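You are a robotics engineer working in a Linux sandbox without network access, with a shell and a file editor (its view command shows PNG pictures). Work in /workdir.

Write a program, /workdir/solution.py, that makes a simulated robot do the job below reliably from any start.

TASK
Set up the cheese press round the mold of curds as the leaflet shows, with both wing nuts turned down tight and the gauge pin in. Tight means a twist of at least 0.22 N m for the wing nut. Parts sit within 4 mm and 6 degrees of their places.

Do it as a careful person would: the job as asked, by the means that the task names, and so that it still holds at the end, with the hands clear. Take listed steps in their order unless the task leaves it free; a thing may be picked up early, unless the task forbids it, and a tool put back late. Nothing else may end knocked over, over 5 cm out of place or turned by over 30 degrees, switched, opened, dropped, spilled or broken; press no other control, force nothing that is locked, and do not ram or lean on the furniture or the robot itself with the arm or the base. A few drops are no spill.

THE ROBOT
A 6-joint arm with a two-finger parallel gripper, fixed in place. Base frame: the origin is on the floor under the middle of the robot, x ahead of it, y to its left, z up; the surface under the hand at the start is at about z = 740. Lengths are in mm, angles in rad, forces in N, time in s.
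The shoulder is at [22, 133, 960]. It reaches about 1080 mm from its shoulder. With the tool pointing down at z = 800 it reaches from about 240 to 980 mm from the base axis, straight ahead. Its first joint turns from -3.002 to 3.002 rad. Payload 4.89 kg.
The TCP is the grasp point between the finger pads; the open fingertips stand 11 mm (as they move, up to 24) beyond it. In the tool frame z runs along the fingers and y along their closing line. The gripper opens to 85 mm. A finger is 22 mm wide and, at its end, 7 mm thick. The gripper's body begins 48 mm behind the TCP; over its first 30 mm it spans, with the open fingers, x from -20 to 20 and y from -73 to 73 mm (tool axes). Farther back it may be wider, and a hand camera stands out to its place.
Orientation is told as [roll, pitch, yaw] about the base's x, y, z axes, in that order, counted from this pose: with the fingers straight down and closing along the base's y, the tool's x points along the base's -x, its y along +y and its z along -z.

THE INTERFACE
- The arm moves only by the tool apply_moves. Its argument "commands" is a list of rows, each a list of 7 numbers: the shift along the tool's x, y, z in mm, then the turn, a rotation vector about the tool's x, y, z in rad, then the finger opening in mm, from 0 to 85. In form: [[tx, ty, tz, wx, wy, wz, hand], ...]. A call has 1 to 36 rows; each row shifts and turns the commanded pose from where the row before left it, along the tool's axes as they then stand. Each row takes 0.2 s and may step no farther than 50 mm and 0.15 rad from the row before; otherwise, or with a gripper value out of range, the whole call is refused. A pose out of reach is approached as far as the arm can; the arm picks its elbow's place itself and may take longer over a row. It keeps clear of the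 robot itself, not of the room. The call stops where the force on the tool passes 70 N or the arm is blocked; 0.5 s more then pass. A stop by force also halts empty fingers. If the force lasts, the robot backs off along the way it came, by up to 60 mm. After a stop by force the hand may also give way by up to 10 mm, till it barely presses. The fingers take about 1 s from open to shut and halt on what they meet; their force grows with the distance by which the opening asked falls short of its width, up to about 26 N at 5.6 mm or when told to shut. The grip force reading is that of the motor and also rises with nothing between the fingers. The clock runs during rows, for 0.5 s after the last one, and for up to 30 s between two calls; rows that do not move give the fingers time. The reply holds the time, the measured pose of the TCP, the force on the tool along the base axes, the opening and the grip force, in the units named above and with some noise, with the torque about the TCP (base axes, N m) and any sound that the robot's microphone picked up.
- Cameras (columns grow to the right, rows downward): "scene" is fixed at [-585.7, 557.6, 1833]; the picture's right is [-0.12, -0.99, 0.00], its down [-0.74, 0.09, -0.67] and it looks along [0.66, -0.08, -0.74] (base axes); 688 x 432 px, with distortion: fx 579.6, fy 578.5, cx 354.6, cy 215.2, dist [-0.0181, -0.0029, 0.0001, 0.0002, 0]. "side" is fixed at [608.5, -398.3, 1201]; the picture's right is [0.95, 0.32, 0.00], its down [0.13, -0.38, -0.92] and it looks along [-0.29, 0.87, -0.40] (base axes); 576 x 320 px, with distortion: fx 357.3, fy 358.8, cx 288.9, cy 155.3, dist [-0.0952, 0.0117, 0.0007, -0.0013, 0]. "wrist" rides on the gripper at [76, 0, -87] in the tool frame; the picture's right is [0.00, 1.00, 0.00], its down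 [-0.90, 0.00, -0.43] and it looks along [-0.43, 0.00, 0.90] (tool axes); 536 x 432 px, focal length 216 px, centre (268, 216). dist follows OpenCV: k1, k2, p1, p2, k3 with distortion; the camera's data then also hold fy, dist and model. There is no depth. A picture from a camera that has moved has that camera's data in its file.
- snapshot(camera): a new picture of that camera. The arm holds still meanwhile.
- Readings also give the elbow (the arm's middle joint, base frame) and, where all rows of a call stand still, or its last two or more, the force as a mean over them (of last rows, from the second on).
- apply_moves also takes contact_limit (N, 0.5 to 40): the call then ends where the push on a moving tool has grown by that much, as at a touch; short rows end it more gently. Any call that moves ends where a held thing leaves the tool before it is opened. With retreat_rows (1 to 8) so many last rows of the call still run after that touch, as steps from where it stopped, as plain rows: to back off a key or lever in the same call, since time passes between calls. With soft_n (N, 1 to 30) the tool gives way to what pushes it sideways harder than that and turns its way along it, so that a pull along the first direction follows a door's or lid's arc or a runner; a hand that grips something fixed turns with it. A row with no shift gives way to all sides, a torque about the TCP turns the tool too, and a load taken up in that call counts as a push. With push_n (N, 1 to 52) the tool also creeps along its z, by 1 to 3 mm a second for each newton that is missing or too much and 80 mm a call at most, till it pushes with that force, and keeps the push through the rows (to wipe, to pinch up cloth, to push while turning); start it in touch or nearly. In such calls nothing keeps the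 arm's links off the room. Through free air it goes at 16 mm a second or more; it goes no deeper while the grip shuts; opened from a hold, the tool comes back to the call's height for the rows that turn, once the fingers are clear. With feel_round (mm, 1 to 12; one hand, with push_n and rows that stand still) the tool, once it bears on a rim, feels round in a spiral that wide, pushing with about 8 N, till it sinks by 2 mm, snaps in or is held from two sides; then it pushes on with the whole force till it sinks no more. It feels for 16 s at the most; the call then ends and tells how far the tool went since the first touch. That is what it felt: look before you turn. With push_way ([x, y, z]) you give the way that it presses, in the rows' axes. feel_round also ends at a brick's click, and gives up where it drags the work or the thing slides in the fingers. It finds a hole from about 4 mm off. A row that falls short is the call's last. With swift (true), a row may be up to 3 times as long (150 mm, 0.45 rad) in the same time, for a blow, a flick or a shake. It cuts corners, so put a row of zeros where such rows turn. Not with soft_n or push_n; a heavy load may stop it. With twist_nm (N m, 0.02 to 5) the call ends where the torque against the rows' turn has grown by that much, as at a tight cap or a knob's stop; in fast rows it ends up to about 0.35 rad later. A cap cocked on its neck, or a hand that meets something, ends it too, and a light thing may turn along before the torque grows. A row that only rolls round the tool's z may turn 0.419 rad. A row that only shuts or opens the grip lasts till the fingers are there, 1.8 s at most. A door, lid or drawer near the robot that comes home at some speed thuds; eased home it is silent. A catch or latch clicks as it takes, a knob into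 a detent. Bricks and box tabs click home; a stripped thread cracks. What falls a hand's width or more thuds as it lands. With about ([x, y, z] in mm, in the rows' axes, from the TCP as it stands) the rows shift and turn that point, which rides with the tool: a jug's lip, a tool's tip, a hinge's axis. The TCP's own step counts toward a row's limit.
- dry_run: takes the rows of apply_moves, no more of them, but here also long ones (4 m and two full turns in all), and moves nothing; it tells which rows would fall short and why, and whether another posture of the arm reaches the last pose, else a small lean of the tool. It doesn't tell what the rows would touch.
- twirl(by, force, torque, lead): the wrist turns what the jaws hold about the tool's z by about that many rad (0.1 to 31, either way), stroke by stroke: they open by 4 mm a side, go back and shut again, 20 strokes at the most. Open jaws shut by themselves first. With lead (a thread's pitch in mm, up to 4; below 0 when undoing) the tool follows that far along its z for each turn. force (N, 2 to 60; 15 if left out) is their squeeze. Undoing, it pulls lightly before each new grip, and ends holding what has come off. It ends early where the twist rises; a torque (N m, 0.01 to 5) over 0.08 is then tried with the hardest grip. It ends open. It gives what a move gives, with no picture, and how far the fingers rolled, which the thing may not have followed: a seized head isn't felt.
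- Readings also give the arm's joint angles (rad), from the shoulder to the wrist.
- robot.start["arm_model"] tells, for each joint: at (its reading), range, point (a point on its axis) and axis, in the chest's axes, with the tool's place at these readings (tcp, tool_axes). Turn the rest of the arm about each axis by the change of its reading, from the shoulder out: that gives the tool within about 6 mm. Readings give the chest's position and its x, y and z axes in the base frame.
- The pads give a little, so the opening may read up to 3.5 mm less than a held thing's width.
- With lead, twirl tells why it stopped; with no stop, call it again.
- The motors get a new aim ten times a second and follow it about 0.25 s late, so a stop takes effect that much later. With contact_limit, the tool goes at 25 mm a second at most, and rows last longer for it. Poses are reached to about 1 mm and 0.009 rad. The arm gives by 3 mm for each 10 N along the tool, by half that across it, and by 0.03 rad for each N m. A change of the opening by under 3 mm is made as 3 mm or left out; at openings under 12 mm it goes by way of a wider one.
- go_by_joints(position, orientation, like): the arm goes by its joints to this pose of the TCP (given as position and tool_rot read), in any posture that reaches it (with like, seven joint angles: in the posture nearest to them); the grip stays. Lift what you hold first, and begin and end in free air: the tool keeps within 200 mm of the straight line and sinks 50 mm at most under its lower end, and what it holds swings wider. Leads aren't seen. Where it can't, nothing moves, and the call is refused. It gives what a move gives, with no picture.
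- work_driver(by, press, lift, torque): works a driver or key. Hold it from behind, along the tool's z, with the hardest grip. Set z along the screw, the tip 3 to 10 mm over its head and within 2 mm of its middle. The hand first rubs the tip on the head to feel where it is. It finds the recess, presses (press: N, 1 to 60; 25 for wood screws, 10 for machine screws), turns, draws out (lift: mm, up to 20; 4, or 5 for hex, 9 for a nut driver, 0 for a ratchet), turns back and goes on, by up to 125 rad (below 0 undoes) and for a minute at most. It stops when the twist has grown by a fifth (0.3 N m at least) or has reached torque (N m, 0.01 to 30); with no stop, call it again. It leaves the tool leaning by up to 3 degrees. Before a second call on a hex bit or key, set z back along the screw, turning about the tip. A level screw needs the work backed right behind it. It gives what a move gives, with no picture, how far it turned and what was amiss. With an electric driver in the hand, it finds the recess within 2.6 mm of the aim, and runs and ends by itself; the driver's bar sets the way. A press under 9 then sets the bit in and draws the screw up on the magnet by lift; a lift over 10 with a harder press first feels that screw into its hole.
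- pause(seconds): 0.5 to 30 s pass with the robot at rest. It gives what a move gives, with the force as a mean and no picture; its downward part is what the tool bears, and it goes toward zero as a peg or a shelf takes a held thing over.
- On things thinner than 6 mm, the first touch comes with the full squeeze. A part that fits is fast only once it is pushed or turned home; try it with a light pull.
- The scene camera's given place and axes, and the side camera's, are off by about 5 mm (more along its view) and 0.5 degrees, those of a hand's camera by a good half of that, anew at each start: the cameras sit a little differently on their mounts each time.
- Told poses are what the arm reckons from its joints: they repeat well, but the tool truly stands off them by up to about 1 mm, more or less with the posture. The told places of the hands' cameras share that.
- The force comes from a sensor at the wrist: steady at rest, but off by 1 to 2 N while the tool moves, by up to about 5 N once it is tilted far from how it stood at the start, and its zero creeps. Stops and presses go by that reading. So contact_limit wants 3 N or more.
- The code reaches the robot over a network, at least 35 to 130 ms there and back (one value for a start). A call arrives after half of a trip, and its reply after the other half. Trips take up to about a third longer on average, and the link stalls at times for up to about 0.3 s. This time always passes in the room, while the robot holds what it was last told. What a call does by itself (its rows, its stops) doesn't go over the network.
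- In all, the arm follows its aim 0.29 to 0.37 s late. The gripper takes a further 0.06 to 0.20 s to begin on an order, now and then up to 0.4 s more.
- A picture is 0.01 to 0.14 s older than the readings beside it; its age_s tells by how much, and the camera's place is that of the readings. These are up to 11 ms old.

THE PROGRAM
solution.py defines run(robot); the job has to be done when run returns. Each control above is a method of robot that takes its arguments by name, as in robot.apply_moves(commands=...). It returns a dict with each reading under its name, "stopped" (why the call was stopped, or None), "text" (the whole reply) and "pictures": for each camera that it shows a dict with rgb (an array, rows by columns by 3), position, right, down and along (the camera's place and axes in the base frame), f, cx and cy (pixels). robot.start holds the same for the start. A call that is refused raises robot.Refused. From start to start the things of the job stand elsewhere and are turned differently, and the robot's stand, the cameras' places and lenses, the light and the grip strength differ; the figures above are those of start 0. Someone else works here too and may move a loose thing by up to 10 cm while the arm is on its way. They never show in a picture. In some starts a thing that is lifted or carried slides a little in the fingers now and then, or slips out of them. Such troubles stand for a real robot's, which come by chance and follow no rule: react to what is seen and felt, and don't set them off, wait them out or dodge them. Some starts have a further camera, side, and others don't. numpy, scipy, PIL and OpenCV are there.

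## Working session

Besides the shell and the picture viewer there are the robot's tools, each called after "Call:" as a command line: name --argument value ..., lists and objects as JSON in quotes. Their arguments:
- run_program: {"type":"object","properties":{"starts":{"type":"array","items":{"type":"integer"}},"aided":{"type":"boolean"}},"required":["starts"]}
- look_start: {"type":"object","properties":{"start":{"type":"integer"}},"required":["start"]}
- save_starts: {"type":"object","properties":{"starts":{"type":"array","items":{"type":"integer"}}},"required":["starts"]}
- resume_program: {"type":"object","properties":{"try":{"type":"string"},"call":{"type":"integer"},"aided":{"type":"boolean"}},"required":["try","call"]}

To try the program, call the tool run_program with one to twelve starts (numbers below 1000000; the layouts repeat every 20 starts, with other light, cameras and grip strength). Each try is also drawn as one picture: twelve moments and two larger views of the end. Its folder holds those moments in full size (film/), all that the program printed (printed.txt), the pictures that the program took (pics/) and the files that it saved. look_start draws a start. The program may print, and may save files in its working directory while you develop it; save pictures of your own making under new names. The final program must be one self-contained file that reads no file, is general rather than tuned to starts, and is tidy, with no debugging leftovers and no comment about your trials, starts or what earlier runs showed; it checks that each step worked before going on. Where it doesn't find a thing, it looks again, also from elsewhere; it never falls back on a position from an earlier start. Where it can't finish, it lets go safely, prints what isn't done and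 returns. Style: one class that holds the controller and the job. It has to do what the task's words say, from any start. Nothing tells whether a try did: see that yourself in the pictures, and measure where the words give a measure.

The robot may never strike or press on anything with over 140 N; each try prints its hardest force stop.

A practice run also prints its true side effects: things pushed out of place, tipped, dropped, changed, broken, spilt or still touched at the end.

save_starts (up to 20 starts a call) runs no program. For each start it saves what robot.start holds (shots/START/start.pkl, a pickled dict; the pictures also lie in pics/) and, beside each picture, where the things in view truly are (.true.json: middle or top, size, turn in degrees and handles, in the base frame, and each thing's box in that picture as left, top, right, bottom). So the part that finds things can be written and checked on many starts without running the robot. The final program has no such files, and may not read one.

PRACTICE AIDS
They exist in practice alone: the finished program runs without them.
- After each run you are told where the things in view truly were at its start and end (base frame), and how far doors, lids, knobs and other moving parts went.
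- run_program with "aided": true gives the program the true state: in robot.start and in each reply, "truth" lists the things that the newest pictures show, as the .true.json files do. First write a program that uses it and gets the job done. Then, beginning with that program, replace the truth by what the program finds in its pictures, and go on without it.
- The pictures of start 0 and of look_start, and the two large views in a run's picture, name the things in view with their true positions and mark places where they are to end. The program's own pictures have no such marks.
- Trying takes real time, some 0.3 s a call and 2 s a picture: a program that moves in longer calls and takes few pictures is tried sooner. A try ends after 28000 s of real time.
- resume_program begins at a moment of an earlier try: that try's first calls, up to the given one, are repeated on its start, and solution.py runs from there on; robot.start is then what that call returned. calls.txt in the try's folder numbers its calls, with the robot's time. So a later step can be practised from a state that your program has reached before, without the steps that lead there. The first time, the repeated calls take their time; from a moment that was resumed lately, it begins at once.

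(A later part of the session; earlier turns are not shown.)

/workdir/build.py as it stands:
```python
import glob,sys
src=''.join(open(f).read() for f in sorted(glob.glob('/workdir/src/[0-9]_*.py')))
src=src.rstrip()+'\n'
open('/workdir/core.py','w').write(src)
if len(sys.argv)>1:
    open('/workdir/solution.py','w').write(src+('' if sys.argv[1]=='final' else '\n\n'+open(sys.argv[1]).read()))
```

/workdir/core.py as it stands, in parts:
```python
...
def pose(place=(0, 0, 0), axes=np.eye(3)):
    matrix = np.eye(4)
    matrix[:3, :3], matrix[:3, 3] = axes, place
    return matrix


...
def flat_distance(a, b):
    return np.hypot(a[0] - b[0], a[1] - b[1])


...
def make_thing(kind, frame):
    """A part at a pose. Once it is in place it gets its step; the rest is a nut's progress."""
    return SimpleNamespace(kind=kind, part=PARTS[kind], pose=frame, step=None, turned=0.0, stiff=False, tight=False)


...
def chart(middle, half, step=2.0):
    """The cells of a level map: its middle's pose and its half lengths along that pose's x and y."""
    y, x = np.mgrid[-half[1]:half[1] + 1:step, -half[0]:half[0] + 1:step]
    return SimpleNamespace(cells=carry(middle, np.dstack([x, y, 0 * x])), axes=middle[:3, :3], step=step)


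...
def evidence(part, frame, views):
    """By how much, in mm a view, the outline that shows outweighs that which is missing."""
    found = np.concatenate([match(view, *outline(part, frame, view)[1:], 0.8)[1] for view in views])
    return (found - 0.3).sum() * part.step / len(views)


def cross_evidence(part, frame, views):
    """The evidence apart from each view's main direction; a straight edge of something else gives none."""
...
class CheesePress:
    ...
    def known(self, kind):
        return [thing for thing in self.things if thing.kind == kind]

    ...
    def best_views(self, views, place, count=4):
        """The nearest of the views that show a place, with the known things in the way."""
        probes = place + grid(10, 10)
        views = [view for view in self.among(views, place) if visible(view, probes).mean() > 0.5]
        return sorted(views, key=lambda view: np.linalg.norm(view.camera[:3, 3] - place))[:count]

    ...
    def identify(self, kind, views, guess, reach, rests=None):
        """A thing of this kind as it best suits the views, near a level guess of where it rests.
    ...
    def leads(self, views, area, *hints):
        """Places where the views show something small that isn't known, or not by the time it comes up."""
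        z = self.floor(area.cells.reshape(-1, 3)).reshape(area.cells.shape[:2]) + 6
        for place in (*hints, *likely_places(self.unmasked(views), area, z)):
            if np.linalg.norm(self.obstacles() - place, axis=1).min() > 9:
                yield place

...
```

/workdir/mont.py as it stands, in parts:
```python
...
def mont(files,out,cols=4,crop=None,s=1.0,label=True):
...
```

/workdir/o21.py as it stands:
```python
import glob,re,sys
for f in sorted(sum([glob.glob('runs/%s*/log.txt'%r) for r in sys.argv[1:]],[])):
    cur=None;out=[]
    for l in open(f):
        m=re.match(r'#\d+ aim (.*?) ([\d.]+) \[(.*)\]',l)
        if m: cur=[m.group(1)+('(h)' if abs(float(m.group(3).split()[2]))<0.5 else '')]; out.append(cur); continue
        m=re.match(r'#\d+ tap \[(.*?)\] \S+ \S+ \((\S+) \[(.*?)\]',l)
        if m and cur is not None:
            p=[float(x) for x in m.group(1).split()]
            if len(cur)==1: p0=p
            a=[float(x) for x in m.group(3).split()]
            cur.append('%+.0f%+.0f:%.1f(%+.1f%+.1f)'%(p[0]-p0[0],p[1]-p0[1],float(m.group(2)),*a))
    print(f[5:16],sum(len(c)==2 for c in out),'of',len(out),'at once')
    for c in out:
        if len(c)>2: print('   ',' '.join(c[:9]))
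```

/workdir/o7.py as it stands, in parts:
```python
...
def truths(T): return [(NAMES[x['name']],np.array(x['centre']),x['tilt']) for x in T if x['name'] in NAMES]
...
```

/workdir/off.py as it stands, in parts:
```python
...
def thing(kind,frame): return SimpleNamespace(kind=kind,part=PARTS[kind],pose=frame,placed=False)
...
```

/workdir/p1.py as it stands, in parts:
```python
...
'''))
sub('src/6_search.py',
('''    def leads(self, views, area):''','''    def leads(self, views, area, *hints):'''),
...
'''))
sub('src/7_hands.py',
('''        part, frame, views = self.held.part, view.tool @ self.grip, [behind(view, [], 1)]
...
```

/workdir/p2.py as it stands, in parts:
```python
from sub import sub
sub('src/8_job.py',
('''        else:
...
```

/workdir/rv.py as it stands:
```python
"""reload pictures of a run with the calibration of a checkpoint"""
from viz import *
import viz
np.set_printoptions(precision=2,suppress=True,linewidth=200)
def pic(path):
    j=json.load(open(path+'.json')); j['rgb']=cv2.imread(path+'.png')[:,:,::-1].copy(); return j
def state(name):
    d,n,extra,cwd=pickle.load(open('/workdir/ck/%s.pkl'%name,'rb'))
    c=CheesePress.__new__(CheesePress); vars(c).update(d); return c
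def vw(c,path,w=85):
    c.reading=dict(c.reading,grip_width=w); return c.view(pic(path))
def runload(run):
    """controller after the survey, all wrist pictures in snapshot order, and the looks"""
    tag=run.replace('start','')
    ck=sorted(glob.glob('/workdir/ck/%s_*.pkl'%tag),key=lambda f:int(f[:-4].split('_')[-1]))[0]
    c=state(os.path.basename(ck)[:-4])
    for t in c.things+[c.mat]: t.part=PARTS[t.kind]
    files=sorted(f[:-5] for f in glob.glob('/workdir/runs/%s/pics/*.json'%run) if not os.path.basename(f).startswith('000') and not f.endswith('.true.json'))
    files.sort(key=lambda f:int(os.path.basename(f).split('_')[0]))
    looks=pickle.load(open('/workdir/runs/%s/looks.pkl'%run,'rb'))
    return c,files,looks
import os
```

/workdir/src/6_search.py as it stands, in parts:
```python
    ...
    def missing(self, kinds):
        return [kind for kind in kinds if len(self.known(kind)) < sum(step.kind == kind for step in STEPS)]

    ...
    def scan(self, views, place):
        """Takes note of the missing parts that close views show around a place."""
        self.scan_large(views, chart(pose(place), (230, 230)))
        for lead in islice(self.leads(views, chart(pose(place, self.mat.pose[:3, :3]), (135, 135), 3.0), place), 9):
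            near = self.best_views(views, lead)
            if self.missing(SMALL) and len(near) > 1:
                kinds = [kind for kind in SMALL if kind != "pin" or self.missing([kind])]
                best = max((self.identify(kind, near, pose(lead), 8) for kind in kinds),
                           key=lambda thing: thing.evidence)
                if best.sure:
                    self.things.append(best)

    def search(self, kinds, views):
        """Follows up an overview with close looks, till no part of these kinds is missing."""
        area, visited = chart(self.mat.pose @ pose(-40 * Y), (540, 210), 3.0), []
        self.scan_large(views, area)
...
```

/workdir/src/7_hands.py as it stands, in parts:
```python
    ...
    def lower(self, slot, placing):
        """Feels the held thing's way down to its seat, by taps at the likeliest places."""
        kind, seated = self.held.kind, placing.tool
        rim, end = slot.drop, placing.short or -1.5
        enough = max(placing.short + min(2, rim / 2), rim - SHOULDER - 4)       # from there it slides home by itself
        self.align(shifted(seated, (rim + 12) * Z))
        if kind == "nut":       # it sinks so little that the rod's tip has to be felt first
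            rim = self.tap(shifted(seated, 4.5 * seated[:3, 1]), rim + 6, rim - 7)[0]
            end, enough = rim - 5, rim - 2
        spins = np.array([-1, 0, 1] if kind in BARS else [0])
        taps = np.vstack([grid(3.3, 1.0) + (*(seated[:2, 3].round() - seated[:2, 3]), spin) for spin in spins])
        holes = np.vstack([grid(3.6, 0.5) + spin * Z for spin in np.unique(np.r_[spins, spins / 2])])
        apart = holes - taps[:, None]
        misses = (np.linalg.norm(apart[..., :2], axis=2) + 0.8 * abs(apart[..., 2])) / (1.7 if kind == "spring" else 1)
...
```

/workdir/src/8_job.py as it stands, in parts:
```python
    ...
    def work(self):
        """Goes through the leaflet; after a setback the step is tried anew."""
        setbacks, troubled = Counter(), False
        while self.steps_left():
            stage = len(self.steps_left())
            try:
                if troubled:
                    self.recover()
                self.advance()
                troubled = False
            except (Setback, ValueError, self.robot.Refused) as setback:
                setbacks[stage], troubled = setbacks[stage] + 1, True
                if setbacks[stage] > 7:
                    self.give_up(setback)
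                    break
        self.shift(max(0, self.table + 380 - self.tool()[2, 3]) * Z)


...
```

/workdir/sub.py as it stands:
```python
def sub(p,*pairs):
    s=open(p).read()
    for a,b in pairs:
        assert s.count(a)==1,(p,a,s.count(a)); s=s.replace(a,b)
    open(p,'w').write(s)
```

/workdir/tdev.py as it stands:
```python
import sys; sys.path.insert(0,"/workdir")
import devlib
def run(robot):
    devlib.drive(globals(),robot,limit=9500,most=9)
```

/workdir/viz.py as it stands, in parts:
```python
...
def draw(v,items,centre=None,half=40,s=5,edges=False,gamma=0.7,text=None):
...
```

```bash
cd /workdir && cat > o32.py <<'E'
from o7 import *
run=sys.argv[1]; kind=sys.argv[2]
c,files,looks=runload(run); ims=[]
for n in map(int,sys.argv[3:]):
    l=[l for l in looks if l['n']==n][0]
    c.things=[make_thing(k,p) for k,p in l['things']]; c.base=c.known('base')[0]
    T=[t for t in truths(l['truth']) if t[0]==kind]
    t=min(T,key=lambda t:flat_distance(t[1],l['place']))
    c.things=[x for x in c.things if not(x.kind==kind and flat_distance(x.pose[:3,3],t[1])<40)]
    vs=[vw(c,files[i]) for i in l['shots']]
    print('place',l['place'],'truth',t[1], 'leads',[ (p-t[1]).round() for p in c.leads(vs,chart(pose(l['place'],c.mat.pose[:3,:3]),(135,135),3.0))])
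    nr=c.best_views(vs,l['place'])
    for reach in (8,14,20,26):
        t0=time.time()
        b=c.identify(kind,nr,pose(l['place']),reach)
        print(n,reach,len(nr),'ev %.0f x %.0f seen %.2f'%(b.evidence,cross_evidence(b.part,b.pose,nr),b.seen),b.sure,(b.pose[:3,3]-t[1]).round(1),b.pose[:3,2],[round(float(evidence(b.part,b.pose,[v]))) for v in nr],'%.1fs'%(time.time()-t0))
    ims+=[draw(v,[(b.part,b.pose)],centre=t[1],half=35,s=4) for v in (nr*2)[:3]]+[draw(v,[],centre=t[1],half=35,s=4) for v in (nr*2)[:3]]
mont(ims,'pics/m1.png',6)
E
timeout 300 python3 o32.py 031_start32 nut 559 682
```

```text
place [636.32 708.94 758.61] truth [644. 725. 754.] leads [array([  9., -20.,  -7.]), array([-39.,  45.,  -7.]), array([  -8., -182.,    5.]), array([-23., -27.,   5.])]
559 8 3 ev 9 x 1 seen 0.36 False [ -6.6 -16.6  -5. ] [-0.24 -0.   -0.97] [2, 19, 7] 0.6s
559 14 3 ev 56 x 31 seen 0.55 True [-2.7 -0.3  2.4] [ 0.97 -0.14  0.19] [46, 56, 65] 0.9s
559 20 3 ev 56 x 30 seen 0.55 True [-2.7 -0.3  2.4] [ 0.97 -0.14  0.19] [46, 56, 65] 1.5s
559 26 3 ev 56 x 30 seen 0.55 True [-2.7 -0.3  2.4] [ 0.97 -0.14  0.19] [46, 56, 65] 2.9s
place [638.44 711.06 758.61] truth [644. 725. 754.] leads [array([ 16., -10.,  -7.]), array([-39.,  45.,  -7.]), array([ -18., -192.,    5.]), array([  -6., -205.,    5.]), array([  9., -37.,   5.])]
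682 8 3 ev 6 x -2 seen 0.33 False [ -5.9 -13.5  -2. ] [ 0.1  -0.03  0.99] [-5, 17, 7] 0.6s
682 14 3 ev 53 x 31 seen 0.53 True [-2.9 -0.3  2.8] [ 0.99 -0.13  0.1 ] [51, 56, 52] 0.9s
682 20 3 ev 53 x 30 seen 0.53 True [-2.8 -0.4  2.8] [ 0.99 -0.13  0.11] [52, 56, 50] 1.4s
682 26 3 ev 53 x 30 seen 0.53 True [-2.8 -0.4  2.8] [ 0.99 -0.13  0.11] [52, 56, 50] 2.1s
```

```bash
cd /workdir && cat > o33.py <<'E'
from o7 import *
for run in sys.argv[1:]:
    c,files,looks=runload(run); mx=[]
    for l in looks:
        if l['by']!='search' or len(l['shots'])<2: continue
        c.things=[make_thing(k,p) for k,p in l['things']]; c.base=c.known('base')[0]
        T=truths(l['truth'])
        t=min(T,key=lambda t:flat_distance(t[1],l['place'])); d=flat_distance(t[1],l['place'])
        if d<10 and t[0] in SMALL: continue
        vs=[vw(c,files[i]) for i in l['shots']]
        nr=c.best_views(vs,l['place'])
        if len(nr)<2: continue
        b=max((c.identify(k,nr,pose(l['place']),18) for k in SMALL[:4]),key=lambda t:t.evidence)
        mx.append(round(b.evidence))
        if b.sure: print(run,l['n'],t[0],'d%.0f'%d,b.kind,'ev %.0f'%b.evidence,'off %.0f'%flat_distance(b.pose[:3,3],t[1]),flush=True)
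    print(run,mx,flush=True)
E
(timeout 500 python3 o33.py 031_start32 030_start58 030_start48 > /tmp/a.txt 2>&1 &  timeout 500 python3 o33.py 030_start34 031_start39 031_start41 031_start78 030_start47 > /tmp/b.txt 2>&1; wait); cat /tmp/a.txt /tmp/b.txt
```

```text
031_start32 559 nut d18 nut ev 56 off 3
031_start32 646 nut d18 nut ev 49 off 3
031_start32 682 nut d15 nut ev 53 off 3
031_start32 769 nut d19 nut ev 65 off 2
031_start32 811 nut d15 nut ev 60 off 3
031_start32 [56, 4, -33, 6, 14, -24, -33, -30, -33, 17, -5, 2, 49, 7, 53, 6, 8, -36, -2, -28, -28, -34, 11, -4, 4, 6, 65, 8, 6, 60, 9, 5, 4, -30, -39, -25, -30, -30, 11, -30, -3, -3, 16]
030_start58 [9]
030_start48 []
030_start34 [13, 22, 17, 8]
031_start39 [10, 19]
031_start41 [11]
031_start78 []
030_start47 [11, 19, 19, 13, -1, 2, -29, 8, 3, 5, 12, -21, 0, 4, -1, 23, 17, 2, -27, 7, 5, 3, -23, 0, 5, 4, -3, -3, -9, 15, 2]
```

```bash
cd /workdir && cat > /tmp/p.py <<'E'
import sys; sys.path.insert(0,'/workdir')
from sub import sub
sub('src/6_search.py',('''            near = self.best_views(views, lead)
            if self.missing(SMALL) and len(near) > 1:
                kinds = [kind for kind in SMALL if kind != "pin" or self.missing([kind])]
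                best = max((self.identify(kind, near, pose(lead), 8) for kind in kinds),
                           key=lambda thing: thing.evidence)
                if best.sure:
                    self.things.append(best)
''','''            near = self.best_views(views, lead)
            if not self.missing(SMALL) or len(near) < 2:
                continue
            kinds = [kind for kind in SMALL if kind != "pin" or self.missing([kind])]
            for reach, least in ((8, 0), (18, 36)) if lead is place else ((8, 0),):
                best = max((self.identify(kind, near, pose(lead), reach) for kind in kinds),
                           key=lambda thing: thing.evidence)
                if best.sure and best.evidence > least:
                    self.things.append(best)
                    break
'''))
sub('src/7_hands.py',('''        enough = max(placing.short + min(2, rim / 2), rim - SHOULDER - 4)       # from there it slides home by itself
''','''        enough = placing.short + min(2, rim / 2)
        if kind not in BARS:    # past a rod's thread it slides home by itself
            enough = max(enough, rim - SHOULDER - 4)
'''))
sub('src/8_job.py',('''                setbacks[stage], troubled = setbacks[stage] + 1, True
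''','''                setbacks[stage], troubled = setbacks[stage] + (2 if isinstance(setback, Lost) else 1), True
'''))
E
grep -n "nowhere\|no longer to be seen" src/*.py; cat sub.py
```

```text
src/6_search.py:21:        raise Setback("the base is nowhere to be seen")
src/6_search.py:60:            raise Setback("the mat is nowhere to be seen")
src/6_search.py:87:            raise Setback("the base is no longer to be seen")
src/6_search.py:219:        raise Setback(f"the {kind} is nowhere to be seen")
def sub(p,*pairs):
    s=open(p).read()
    for a,b in pairs:
        assert s.count(a)==1,(p,a,s.count(a)); s=s.replace(a,b)
    open(p,'w').write(s)
```

```bash
cd /workdir && python3 - <<'E'
s=open('/tmp/p.py').read()
s=s[:s.index("sub('src/8_job.py'")]
exec(s)
sub('src/8_job.py',('''                setbacks[stage], troubled = setbacks[stage] + 1, True
''','''                setbacks[stage] += 2 if "nowhere" in str(setback) else 1        # a vain search counts double
                troubled = True
'''))
E
python3 build.py tdev.py && python3 -m pyflakes core.py 2>&1 | head; (timeout 500 python3 o25.py 14 6 > /tmp/a.txt 2>&1 &  timeout 500 python3 o25.py 3 0 > /tmp/b.txt 2>&1; wait); cat /tmp/a.txt /tmp/b.txt
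```

```text
python3.13: No module named pyflakes
14 24s 1319 press bar: cost0.7/w34 | nut: PUSH1 cost1.6/w42 short0/z-0.0 | nut: cost1.6/w42 short0/z-0.0
6 21s 1434 seat: cost0.6/w26 | spring: cost1.2/w17 short0/z-0.3 | collar: cost2.3/w22 short2/z-0.5 | nut: cost1.7/w42 short0/z-0.0 | nut: ASIDE cost1.1/w42 short0/z-0.0
3 26s 1297 seat: cost1.0/w26 | nut: cost1.2/w42 short0/z0.0 | nut: cost1.8/w42 short0/z-0.0
0 20s 1370 spring: cost1.3/w17 short0/z-0.0 | nut: cost1.7/w15 ASIDE cost1.1/w42 short0/z0.0 | nut: cost1.1/w42 short0/z-0.0
```

Call:
run_program --starts '[54,86,43,60]' --aided true

```text
start 54: the program ran to its end; ended at 1178 s after 607 calls; force stops 0; side effects: none; picture: runs/032_start54/film.png
truly, at the start (base frame, mm): cheese press base middle [502.0, 530.0, 853.0], turned -45.0 degrees; whey dish middle [371.0, 725.0, 763.0], turned -45.0 degrees; curd mold middle [230.0, 767.0, 784.0], turned -45.0 degrees; follower disc middle [207.0, 527.0, 763.0], turned 91.0 degrees; pusher block middle [145.0, 633.0, 771.0], turned -91.0 degrees; press bar middle [395.0, 388.0, 760.0], turned 163.0 degrees; top bar middle [750.0, 380.0, 758.0], turned -48.0 degrees; spring seat middle [659.0, 378.0, 756.0], turned -127.0 degrees; press spring middle [674.0, 309.0, 768.0], turned -55.0 degrees; brass collar middle [806.0, 213.0, 744.0], turned 130.0 degrees; spring seat middle [553.0, 132.0, 744.0], turned -19.0 degrees; press spring middle [661.0, 128.0, 768.0], turned -67.0 degrees; brass collar middle [544.0, 287.0, 756.0], turned 132.0 degrees; gauge pin middle [672.0, 170.0, 792.0], turned -45.0 degrees; wing nut middle [597.0, 204.0, 760.0], turned -26.0 degrees; wing nut middle [849.0, 261.0, 749.0], turned 18.0 degrees
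truly, at the end (base frame, mm): cheese press base middle [502.0, 531.0, 853.0], turned -45.0 degrees; whey dish middle [502.0, 532.0, 790.0], turned -127.0 degrees; curd mold middle [501.0, 531.0, 815.0], turned -42.0 degrees; follower disc middle [502.0, 531.0, 837.0], turned 101.0 degrees; pusher block middle [502.0, 532.0, 850.0], turned -153.0 degrees; press bar middle [501.0, 530.0, 877.0], turned 135.0 degrees; top bar middle [502.0, 531.0, 931.0], turned -45.0 degrees; spring seat middle [435.0, 598.0, 889.0], turned -96.0 degrees; press spring middle [435.0, 598.0, 909.0], turned -47.0 degrees; brass collar middle [568.0, 463.0, 941.0], turned 128.0 degrees; spring seat middle [569.0, 463.0, 889.0], turned 13.0 degrees; press spring middle [569.0, 463.0, 909.0], turned -15.0 degrees; brass collar middle [435.0, 598.0, 941.0], turned 150.0 degrees; gauge pin middle [502.0, 532.0, 925.0], turned 26.0 degrees; wing nut middle [435.0, 598.0, 955.0], turned 116.0 degrees; wing nut middle [569.0, 463.0, 955.0], turned 120.0 degrees
real 5957 s, cpu 103 s, setbacks []

start 86: the program ran to its end; ended at 1225 s after 658 calls; force stops 0; side effects: none; picture: runs/032_start86/film.png
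truly, at the start (base frame, mm): cheese press base middle [431.0, 530.0, 853.0], turned -45.0 degrees; whey dish middle [300.0, 725.0, 763.0], turned -45.0 degrees; curd mold middle [159.0, 767.0, 784.0], turned -45.0 degrees; follower disc middle [155.0, 562.0, 766.0], turned 155.0 degrees; pusher block middle [66.0, 637.0, 771.0], turned -40.0 degrees; press bar middle [308.0, 442.0, 760.0], turned -49.0 degrees; top bar middle [696.0, 386.0, 758.0], turned -45.0 degrees; spring seat middle [580.0, 272.0, 756.0], turned 5.0 degrees; press spring middle [673.0, 141.0, 749.0], turned 44.0 degrees; brass collar middle [476.0, 165.0, 744.0], turned 173.0 degrees; spring seat middle [749.0, 234.0, 744.0], turned -63.0 degrees; press spring middle [649.0, 297.0, 768.0], turned -19.0 degrees; brass collar middle [423.0, 255.0, 751.0], turned -15.0 degrees; gauge pin middle [601.0, 170.0, 792.0], turned -45.0 degrees; wing nut middle [640.0, 221.0, 760.0], turned -127.0 degrees; wing nut middle [601.0, 113.0, 760.0], turned -58.0 degrees
truly, at the end (base frame, mm): cheese press base middle [431.0, 531.0, 853.0], turned -45.0 degrees; whey dish middle [431.0, 532.0, 790.0], turned -111.0 degrees; curd mold middle [431.0, 531.0, 815.0], turned -49.0 degrees; follower disc middle [432.0, 532.0, 837.0], turned 130.0 degrees; pusher block middle [432.0, 533.0, 850.0], turned -19.0 degrees; press bar middle [431.0, 530.0, 877.0], turned -45.0 degrees; top bar middle [431.0, 531.0, 931.0], turned -45.0 degrees; spring seat middle [364.0, 598.0, 889.0], turned 26.0 degrees; press spring middle [499.0, 464.0, 909.0], turned 135.0 degrees; brass collar middle [498.0, 463.0, 941.0], turned 180.0 degrees; spring seat middle [498.0, 463.0, 889.0], turned -30.0 degrees; press spring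 middle [363.0, 599.0, 909.0], turned -9.0 degrees; brass collar middle [364.0, 598.0, 941.0], turned 0.0 degrees; gauge pin middle [431.0, 531.0, 925.0], turned 22.0 degrees; wing nut middle [364.0, 598.0, 955.0], turned 149.0 degrees; wing nut middle [498.0, 464.0, 955.0], turned 141.0 degrees
real 6190 s, cpu 110 s, setbacks ['stopped in row 10: the held thing left the tool; the command']

start 43: the program ran to its end; ended at 1121 s after 641 calls; force stops 0; side effects: none; picture: runs/032_start43/film.png
truly, at the start (base frame, mm): cheese press base middle [431.0, 601.0, 853.0], turned -45.0 degrees; whey dish middle [301.0, 795.0, 763.0], turned -45.0 degrees; curd mold middle [159.0, 838.0, 784.0], turned -45.0 degrees; follower disc middle [123.0, 615.0, 764.0], turned -55.0 degrees; pusher block middle [215.0, 684.0, 771.0], turned -34.0 degrees; press bar middle [325.0, 495.0, 760.0], turned -45.0 degrees; top bar middle [697.0, 456.0, 758.0], turned -45.0 degrees; spring seat middle [675.0, 273.0, 756.0], turned -72.0 degrees; press spring middle [641.0, 451.0, 768.0], turned -60.0 degrees; brass collar middle [643.0, 165.0, 744.0], turned -133.0 degrees; spring seat middle [422.0, 264.0, 744.0], turned -75.0 degrees; press spring middle [576.0, 486.0, 768.0], turned 93.0 degrees; brass collar middle [679.0, 209.0, 744.0], turned -56.0 degrees; gauge pin middle [601.0, 240.0, 792.0], turned -45.0 degrees; wing nut middle [438.0, 324.0, 760.0], turned -14.0 degrees; wing nut middle [516.0, 332.0, 760.0], turned -132.0 degrees
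truly, at the end (base frame, mm): cheese press base middle [431.0, 601.0, 853.0], turned -45.0 degrees; whey dish middle [431.0, 599.0, 790.0], turned -62.0 degrees; curd mold middle [432.0, 601.0, 815.0], turned -55.0 degrees; follower disc middle [431.0, 601.0, 837.0], turned -105.0 degrees; pusher block middle [431.0, 602.0, 850.0], turned -56.0 degrees; press bar middle [431.0, 601.0, 877.0], turned -45.0 degrees; top bar middle [431.0, 602.0, 931.0], turned -45.0 degrees; spring seat middle [498.0, 534.0, 889.0], turned -29.0 degrees; press spring middle [498.0, 534.0, 909.0], turned -45.0 degrees; brass collar middle [499.0, 534.0, 941.0], turned -118.0 degrees; spring seat middle [364.0, 669.0, 889.0], turned -95.0 degrees; press spring middle [363.0, 668.0, 909.0], turned 134.0 degrees; brass collar middle [364.0, 668.0, 941.0], turned 31.0 degrees; gauge pin middle [431.0, 602.0, 925.0], turned 15.0 degrees; wing nut middle [364.0, 668.0, 955.0], turned 130.0 degrees; wing nut middle [498.0, 534.0, 955.0], turned 113.0 degrees
real 6101 s, cpu 81 s, setbacks []

start 60: the program ran to its end; ended at 1128 s after 635 calls; force stops 0; side effects: none; picture: runs/032_start60/film.png
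truly, at the start (base frame, mm): cheese press base middle [361.0, 530.0, 853.0], turned -45.0 degrees; whey dish middle [230.0, 725.0, 763.0], turned -45.0 degrees; curd mold middle [88.0, 767.0, 784.0], turned -45.0 degrees; follower disc middle [102.0, 568.0, 766.0], turned 113.0 degrees; pusher block middle [-17.0, 686.0, 771.0], turned -63.0 degrees; press bar middle [254.0, 463.0, 760.0], turned 130.0 degrees; top bar middle [626.0, 385.0, 758.0], turned -45.0 degrees; spring seat middle [402.0, 254.0, 756.0], turned -137.0 degrees; press spring middle [615.0, 130.0, 756.0], turned 123.0 degrees; brass collar middle [477.0, 257.0, 756.0], turned -87.0 degrees; spring seat middle [496.0, 325.0, 756.0], turned 73.0 degrees; press spring middle [392.0, 183.0, 749.0], turned 135.0 degrees; brass collar middle [617.0, 275.0, 756.0], turned -102.0 degrees; gauge pin middle [530.0, 170.0, 792.0], turned -45.0 degrees; wing nut middle [504.0, 99.0, 750.0], turned 66.0 degrees; wing nut middle [519.0, 371.0, 760.0], turned 90.0 degrees
truly, at the end (base frame, mm): cheese press base middle [361.0, 530.0, 853.0], turned -45.0 degrees; whey dish middle [360.0, 530.0, 790.0], turned -66.0 degrees; curd mold middle [361.0, 530.0, 815.0], turned -59.0 degrees; follower disc middle [360.0, 530.0, 837.0], turned 93.0 degrees; pusher block middle [360.0, 531.0, 850.0], turned -137.0 degrees; press bar middle [361.0, 530.0, 877.0], turned 135.0 degrees; top bar middle [361.0, 531.0, 931.0], turned -45.0 degrees; spring seat middle [293.0, 598.0, 889.0], turned -92.0 degrees; press spring middle [428.0, 465.0, 909.0], turned 173.0 degrees; brass collar middle [294.0, 598.0, 941.0], turned -74.0 degrees; spring seat middle [428.0, 464.0, 889.0], turned 91.0 degrees; press spring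 middle [292.0, 597.0, 909.0], turned 179.0 degrees; brass collar middle [428.0, 464.0, 941.0], turned -90.0 degrees; gauge pin middle [361.0, 531.0, 925.0], turned -32.0 degrees; wing nut middle [294.0, 597.0, 955.0], turned 157.0 degrees; wing nut middle [428.0, 463.0, 955.0], turned 87.0 degrees
real 5973 s, cpu 84 s, setbacks []
```

```bash
cd /workdir; for r in 54 86 43 60; do echo == $r; grep -v '^  #' runs/032_start$r/log.txt | grep -E 'FAILED|lower |push_clear|lay_aside|follow_base|study_grip [a-z ]* True|turn_down True True' | cut -c1-150 | tr '\n' ';' ; echo; grep -v '^  #' runs/032_start$r/log.txt | grep stroke | tail -4 | cut -c1-100; done; python3 o21.py 032_start54 032_start86 032_start43 032_start60 2>&1 | tail -20
```

```text
== 54
#65 survey [ -0.24 -35.26 -26.01] () ((collar err[-0.   0.2  0.4] T0 ev64 t0) (nut err[ 0.6  0.5 -0. ] T90 ev70 t90) (spring err[0.2 0.5 0.4] T0 ev95 ;#81 study_grip dish True 0.33 0.59 [0.13 0.03 0.  ] [-0.33 -0.27  4.67] [-1.16  0.11  0.  ];#89 lower dish 0 -0.91;#122 lower mold 0 1.02;#134 find follower 0.69 191.34 [207.55 526.71 763.14] axis 0.97 err[ 0.5 -0.3  0.1] T13 True;#141 pick follower z [ 0.15  0.19 -0.97] seen 0.62 w 25 26.00 grip [-0.42  0.   21.21];#141 take follower 0 0.42;#143 study_grip follower False 0.60 0.61 [ 0.16 -0.05  0.03] [-0.   -0.07  0.99] [ 0.31 -1.35 -0.01];#145 study_grip follower False 0.64 0.64 [ 0.09 -0.08  0.05] [ 0.23 -0.06 -0.1 ] [ 0.19 -3.76  0.  ];#145 aim follower 0 [-0.  0. -1.];#150 lower follower 0 0.53;#156 check follower 0.64 0.52 [ 0.71 -0.18 -0.1 ] [ 0.39  0.3  58.7 ] err[0.7 0.1 0.1] T0;#156 advance follower 313.00 775.74 65.12;#172 study_grip pusher True 0.59 0.77 [ 0.18 -0.09  0.08] [-0.44 -0.15  1.63] [ 0.48 -0.49  0.01];#181 lower pusher 0 -1.36;#207 lower press bar 0 0.06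;#235 lower seat 0 1.20;#265 lower seat 0 2.00;#292 lower spring 0 -0.71;#319 lower spring 0 -0.31;#347 lower top bar 0 -0.24;#375 lower collar 0 2.82;#407 lower collar 1 2.09;#432 follow_base 0.66 False;#444 lower nut 1 -0.15;#488 follow_base 0.65 False;#498 lower nut 0 0.77;#567 turn_down True True err[-0.2  0.2 -0.4] T0;#579 turn_down True True err[ 0.3  0.7 -0.4] T0;#600 lower pin 0 -0.12;
#550 stroke -1.53 3.15 0.12 28.30 True
#552 stroke -1.54 3.15 0.21 31.44 True
#565 stroke -1.18 0.57 0.94 31.99 True
#577 stroke -1.52 0.55 0.96 31.99 True
== 86
#59 survey [ -0.27 -35.08 -26.01] () ((spring err[ 0.5 -0.3  0.1] T90 ev68 t90) (seat err[0.3 0.3 0.6] T0 ev69 t0) (nut err[ 0.5  0.9 -0.6] T90 ev64 t;#74 study_grip dish True 0.30 0.57 [0.38 0.62 0.01] [-0.49 -0.29  9.34] [-1.01 -0.32 -0.01];#82 lower dish 0 -0.70;#111 lower mold 0 1.24;#123 find follower 0.64 161.62 [155.02 562.25 767.11] axis 1.00 err[0.  0.3 1.1] T0 True;#131 pick follower z [-0.  0. -1.] seen 0.58 w 25 26.00 grip [ 0.48 -0.   21.07];#131 take follower 0 0.14;#133 study_grip follower False 0.55 0.62 [0.33 0.05 0.07] [-0.11  0.15  2.18] [-0.11 -1.88 -0.  ];#135 study_grip follower False 0.58 0.64 [0.34 0.08 0.08] [-0.01  0.1   1.97] [-0.01 -1.66 -0.  ];#135 aim follower 0 [-0.  0. -1.];#139 lower follower 0 1.33;#145 check follower 0.68 0.55 [ 0.39  0.44 -0.48] [ 0.34  0.03 58.7 ] err[ 0.9 -0.2  0.3] T0;#145 advance follower 280.60 639.43 63.64;#161 study_grip pusher True 0.58 0.72 [0.48 0.12 0.09] [-0.3  -0.05  1.67] [ 0.16 -0.18  0.  ];#170 lower pusher 0 -0.73;#205 lower press bar 2 -0.15;#234 lower seat 0 2.18;#263 lower seat 0 29.97;#290 follow_base 0.65 False;#297 lower spring 0 -0.54;#324 lower spring 0 -0.70;#352 lower top bar 0 -0.13;#383 lower collar 1 0.90;#406 aim FAILED[stopped in row 10: the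 held thing left the tool; the commanded pose is now the measured one] collar 3 [-0.61 -0.35 -0.71];#406 advance FAILED[stopped in row 10: the held thing left the tool; the commanded pose is now the measured one] collar 729.50 2547.13 87.87;#437 lower collar 0 1.39;#465 follow_base 0.63 False;#478 lower nut 1 1.20;#519 lay_aside nut [656.38 266.13 752.61] False;#541 follow_base 0.63 False;#551 lower nut 0 0.55;#618 turn_down True True err[ 0.8  0.1 -0.2] T0;#631 turn_down True True err[ 0.5 -0.6 -0.2] T0;#651 lower pin 0 -0.03;
#602 stroke -1.85 3.14 0.12 28.30 True
#604 stroke -1.85 3.14 0.24 31.44 True
#616 stroke -1.75 0.58 0.94 32.00 True
#629 stroke -1.85 0.54 1.33 31.98 True
== 43
#41 survey [ -0.39 -35.12 -26.01] () ((collar err[ 0.  -0.5  0.9] T0 ev69 t0) (collar err[ 0.4 -0.9  0.9] T0 ev72 t0) (seat err[-0.5 -0.5  0.9] T0 ev9;#57 study_grip dish True 0.26 0.64 [ 0.08 -0.25  0.  ] [-0.49  0.25  6.84] [ 1.77 -1.1   0.03];#66 lower dish 0 -0.55;#95 lower mold 0 0.51;#107 find follower 0.69 189.59 [123.37 614.75 763.64] axis 0.97 err[ 0.4 -0.3 -0.4] T14 True;#114 pick follower z [ 0.17  0.18 -0.97] seen 0.66 w 25 26.00 grip [ 0.6   0.   20.31];#114 take follower 0 0.43;#116 study_grip follower False 0.62 0.65 [-0.66 -0.08  0.04] [-0.84 -0.06  1.06] [ 0.29 -1.06  0.01];#118 study_grip follower False 0.64 0.67 [-0.66 -0.03  0.06] [-0.86 -0.01  1.08] [ 0.29 -0.95  0.01];#118 aim follower 0 [-0.  0. -1.];#122 lower follower 0 0.01;#128 check follower 0.65 0.53 [-0.66 -1.02 -0.55] [ 0.52 -0.85 58.7 ] err[ 0.4 -0.5  0.6] T0;#128 advance follower 229.40 504.27 41.52;#144 study_grip pusher True 0.60 0.79 [-0.03 -0.04  0.1 ] [-0.74 -0.    1.75] [ 0.28 -0.42  0.  ];#151 lower pusher 0 -1.19;#192 lower press bar 4 0.30;#229 lower seat 2 2.50;#257 lower seat 0 2.10;#285 lower spring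 0 -1.30;#312 lower spring 0 -0.31;#339 lower top bar 0 -0.14;#366 lower collar 0 3.22;#393 lower collar 0 1.91;#420 follow_base 0.68 False;#430 lower nut 0 0.44;#474 follow_base 0.68 False;#484 lower nut 0 0.65;#562 turn_down True True err[ 0.1 -0.6 -0.1] T0;#575 turn_down True True err[-0.2 -0.   0.1] T0;#634 lower pin 10 -0.23;
#538 stroke -1.26 3.14 0.14 28.31 True
#540 stroke -1.26 3.14 0.24 31.45 True
#560 stroke -1.93 1.25 0.87 32.68 True
#573 stroke -1.25 0.56 0.89 32.01 True
== 60
#47 survey [ -1.01 -35.21 -26.01] () ((spring err[ 0.1 -0.4  0.9] T0 ev132 t0) (nut err[ 0.  -0.3  0.6] T82 ev58 t82) (pin err[-0.2  0.2 33.9] T0 ev78;#63 study_grip dish True 0.53 0.69 [0.4  0.88 0.14] [-0.15 -0.01  2.96] [-1.01 -0.14 -0.  ];#71 lower dish 0 -0.91;#97 lower mold 0 1.17;#109 find follower 0.63 156.85 [102.18 567.11 767.41] axis 1.00 err[ 0.2 -0.9  1.4] T0 True;#117 pick follower z [ 0.  0. -1.] seen 0.56 w 25 26.00 grip [ 0.24 -0.   21.66];#117 take follower 0 0.03;#119 study_grip follower False 0.61 0.67 [-0.07 -0.07  0.07] [-0.27 -0.03  1.62] [ 0.24 -2.    0.01];#121 study_grip follower False 0.57 0.65 [-0.1  -0.01  0.07] [-0.4   0.05  1.71] [ 0.17 -1.79  0.  ];#121 aim follower 0 [-0.  0. -1.];#125 lower follower 0 1.15;#131 check follower 0.69 0.39 [-0.06 -1.25 -0.61] [ 0.92 -0.99 58.7 ] err[ 0.4 -1.3  0.6] T0;#131 advance follower 239.80 557.46 45.63;#147 study_grip pusher True 0.56 0.77 [-0.48  0.06  0.1 ] [-1.19  0.04  1.79] [-0.24 -0.04 -0.  ];#155 lower pusher 0 -1.63;#201 lower press bar 5 17.30;#231 lower seat 0 -1.22;#261 lower seat 0 1.79;#288 lower spring 0 -1.30;#316 lower spring 0 17.44;#343 lower top bar 0 0.22;#371 lower collar 0 2.10;#398 lower collar 0 1.71;#423 lay_aside nut [442.68 237.06 752.91] False;#444 follow_base 0.65 False;#455 lower nut 0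 1.16;#499 follow_base 0.66 False;#521 lower nut 3 0.87;#592 turn_down True True err[-0.1 -0.1  0.1] T0;#608 turn_down True True err[ 0.3 -0.3 -0. ] T0;#628 lower pin 0 -0.02;
#576 stroke -1.76 3.13 0.06 28.29 False
#578 stroke -1.76 3.14 0.20 31.42 True
#590 stroke -1.77 0.56 1.20 31.98 True
#606 stroke -1.13 0.85 1.30 32.28 True
032_start43 10 of 15 at once
    press bar +0+0:48.2(-0.4+0.2) -1+0:52.1(+0.0-0.3) +0+1:53.1(+0.0-0.3) -1+1:48.0(-0.2+0.1) +0+1:0.3(+0.8+0.2)
    seat +0+0:67.8(-0.3-0.2) -1-1:67.8(+0.0-0.3) -1+1:2.5(-0.5+0.0)
    nut(h) +0+0:2.9(-0.2-0.2) +4-3:0.4(-0.9+0.3)
    nut(h) +0+0:2.9(-0.2-0.5) +3-2:0.7(-0.3+0.1)
    pin +0+0:50.4(+0.1-0.5) +1-1:51.4(-0.0+0.1) -1-1:50.5(-0.6+0.0) -2-1:51.5(-0.7-0.2) -2-2:51.4(+0.5-0.7) +2+0:51.6(+0.2+0.2) +0-2:51.5(-0.2-0.1) +2-2:51.3(-0.1-0.3)
032_start54 12 of 15 at once
    collar +0+0:15.8(-0.2-0.3) -1-1:2.1(-0.3-0.5)
    nut(h) +0+0:3.0(-0.2-0.3) +3-4:1.9(-0.1-0.8) +3-5:-0.1(+0.2-0.4)
    nut(h) +0+0:3.4(-0.1+0.2) +3-3:0.8(-0.7-0.0)
032_start60 12 of 15 at once
    press bar +0+0:4.1(+0.5-0.6) +0-1:6.9(+0.5-0.2) +1-1:10.0(+1.2+0.4) +1+0:13.2(+0.3-0.2) +0-1:16.3(+0.2-0.8) +0+0:17.3(+0.4-0.8)
    nut(h) +0+0:3.2(+0.1-0.0) +2-4:1.2(+0.1-0.6)
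    nut(h) +0+0:3.3(+0.1+0.9) +4-2:3.5(+0.2+0.6) +3-2:3.5(+0.0+0.2) +5-2:3.5(+0.2+0.3) +3-4:0.9(+1.3+0.4)
032_start86 11 of 16 at once
    press bar +0+0:52.4(-0.0-0.9) +1+0:54.5(+0.1+0.2) +0-1:-0.1(-0.1-0.4)
    collar +0+0:15.6(-0.6-0.2) -1-1:0.9(+0.1-0.0)
    nut(h) +0+0:3.6(-0.2-0.3) +3-3:2.7(-0.3-0.9) +2-4:1.2(+1.4-0.8)
    nut(h) +0+0:3.4(+0.1-0.1) +3-3:0.6(-0.2-0.2)
```

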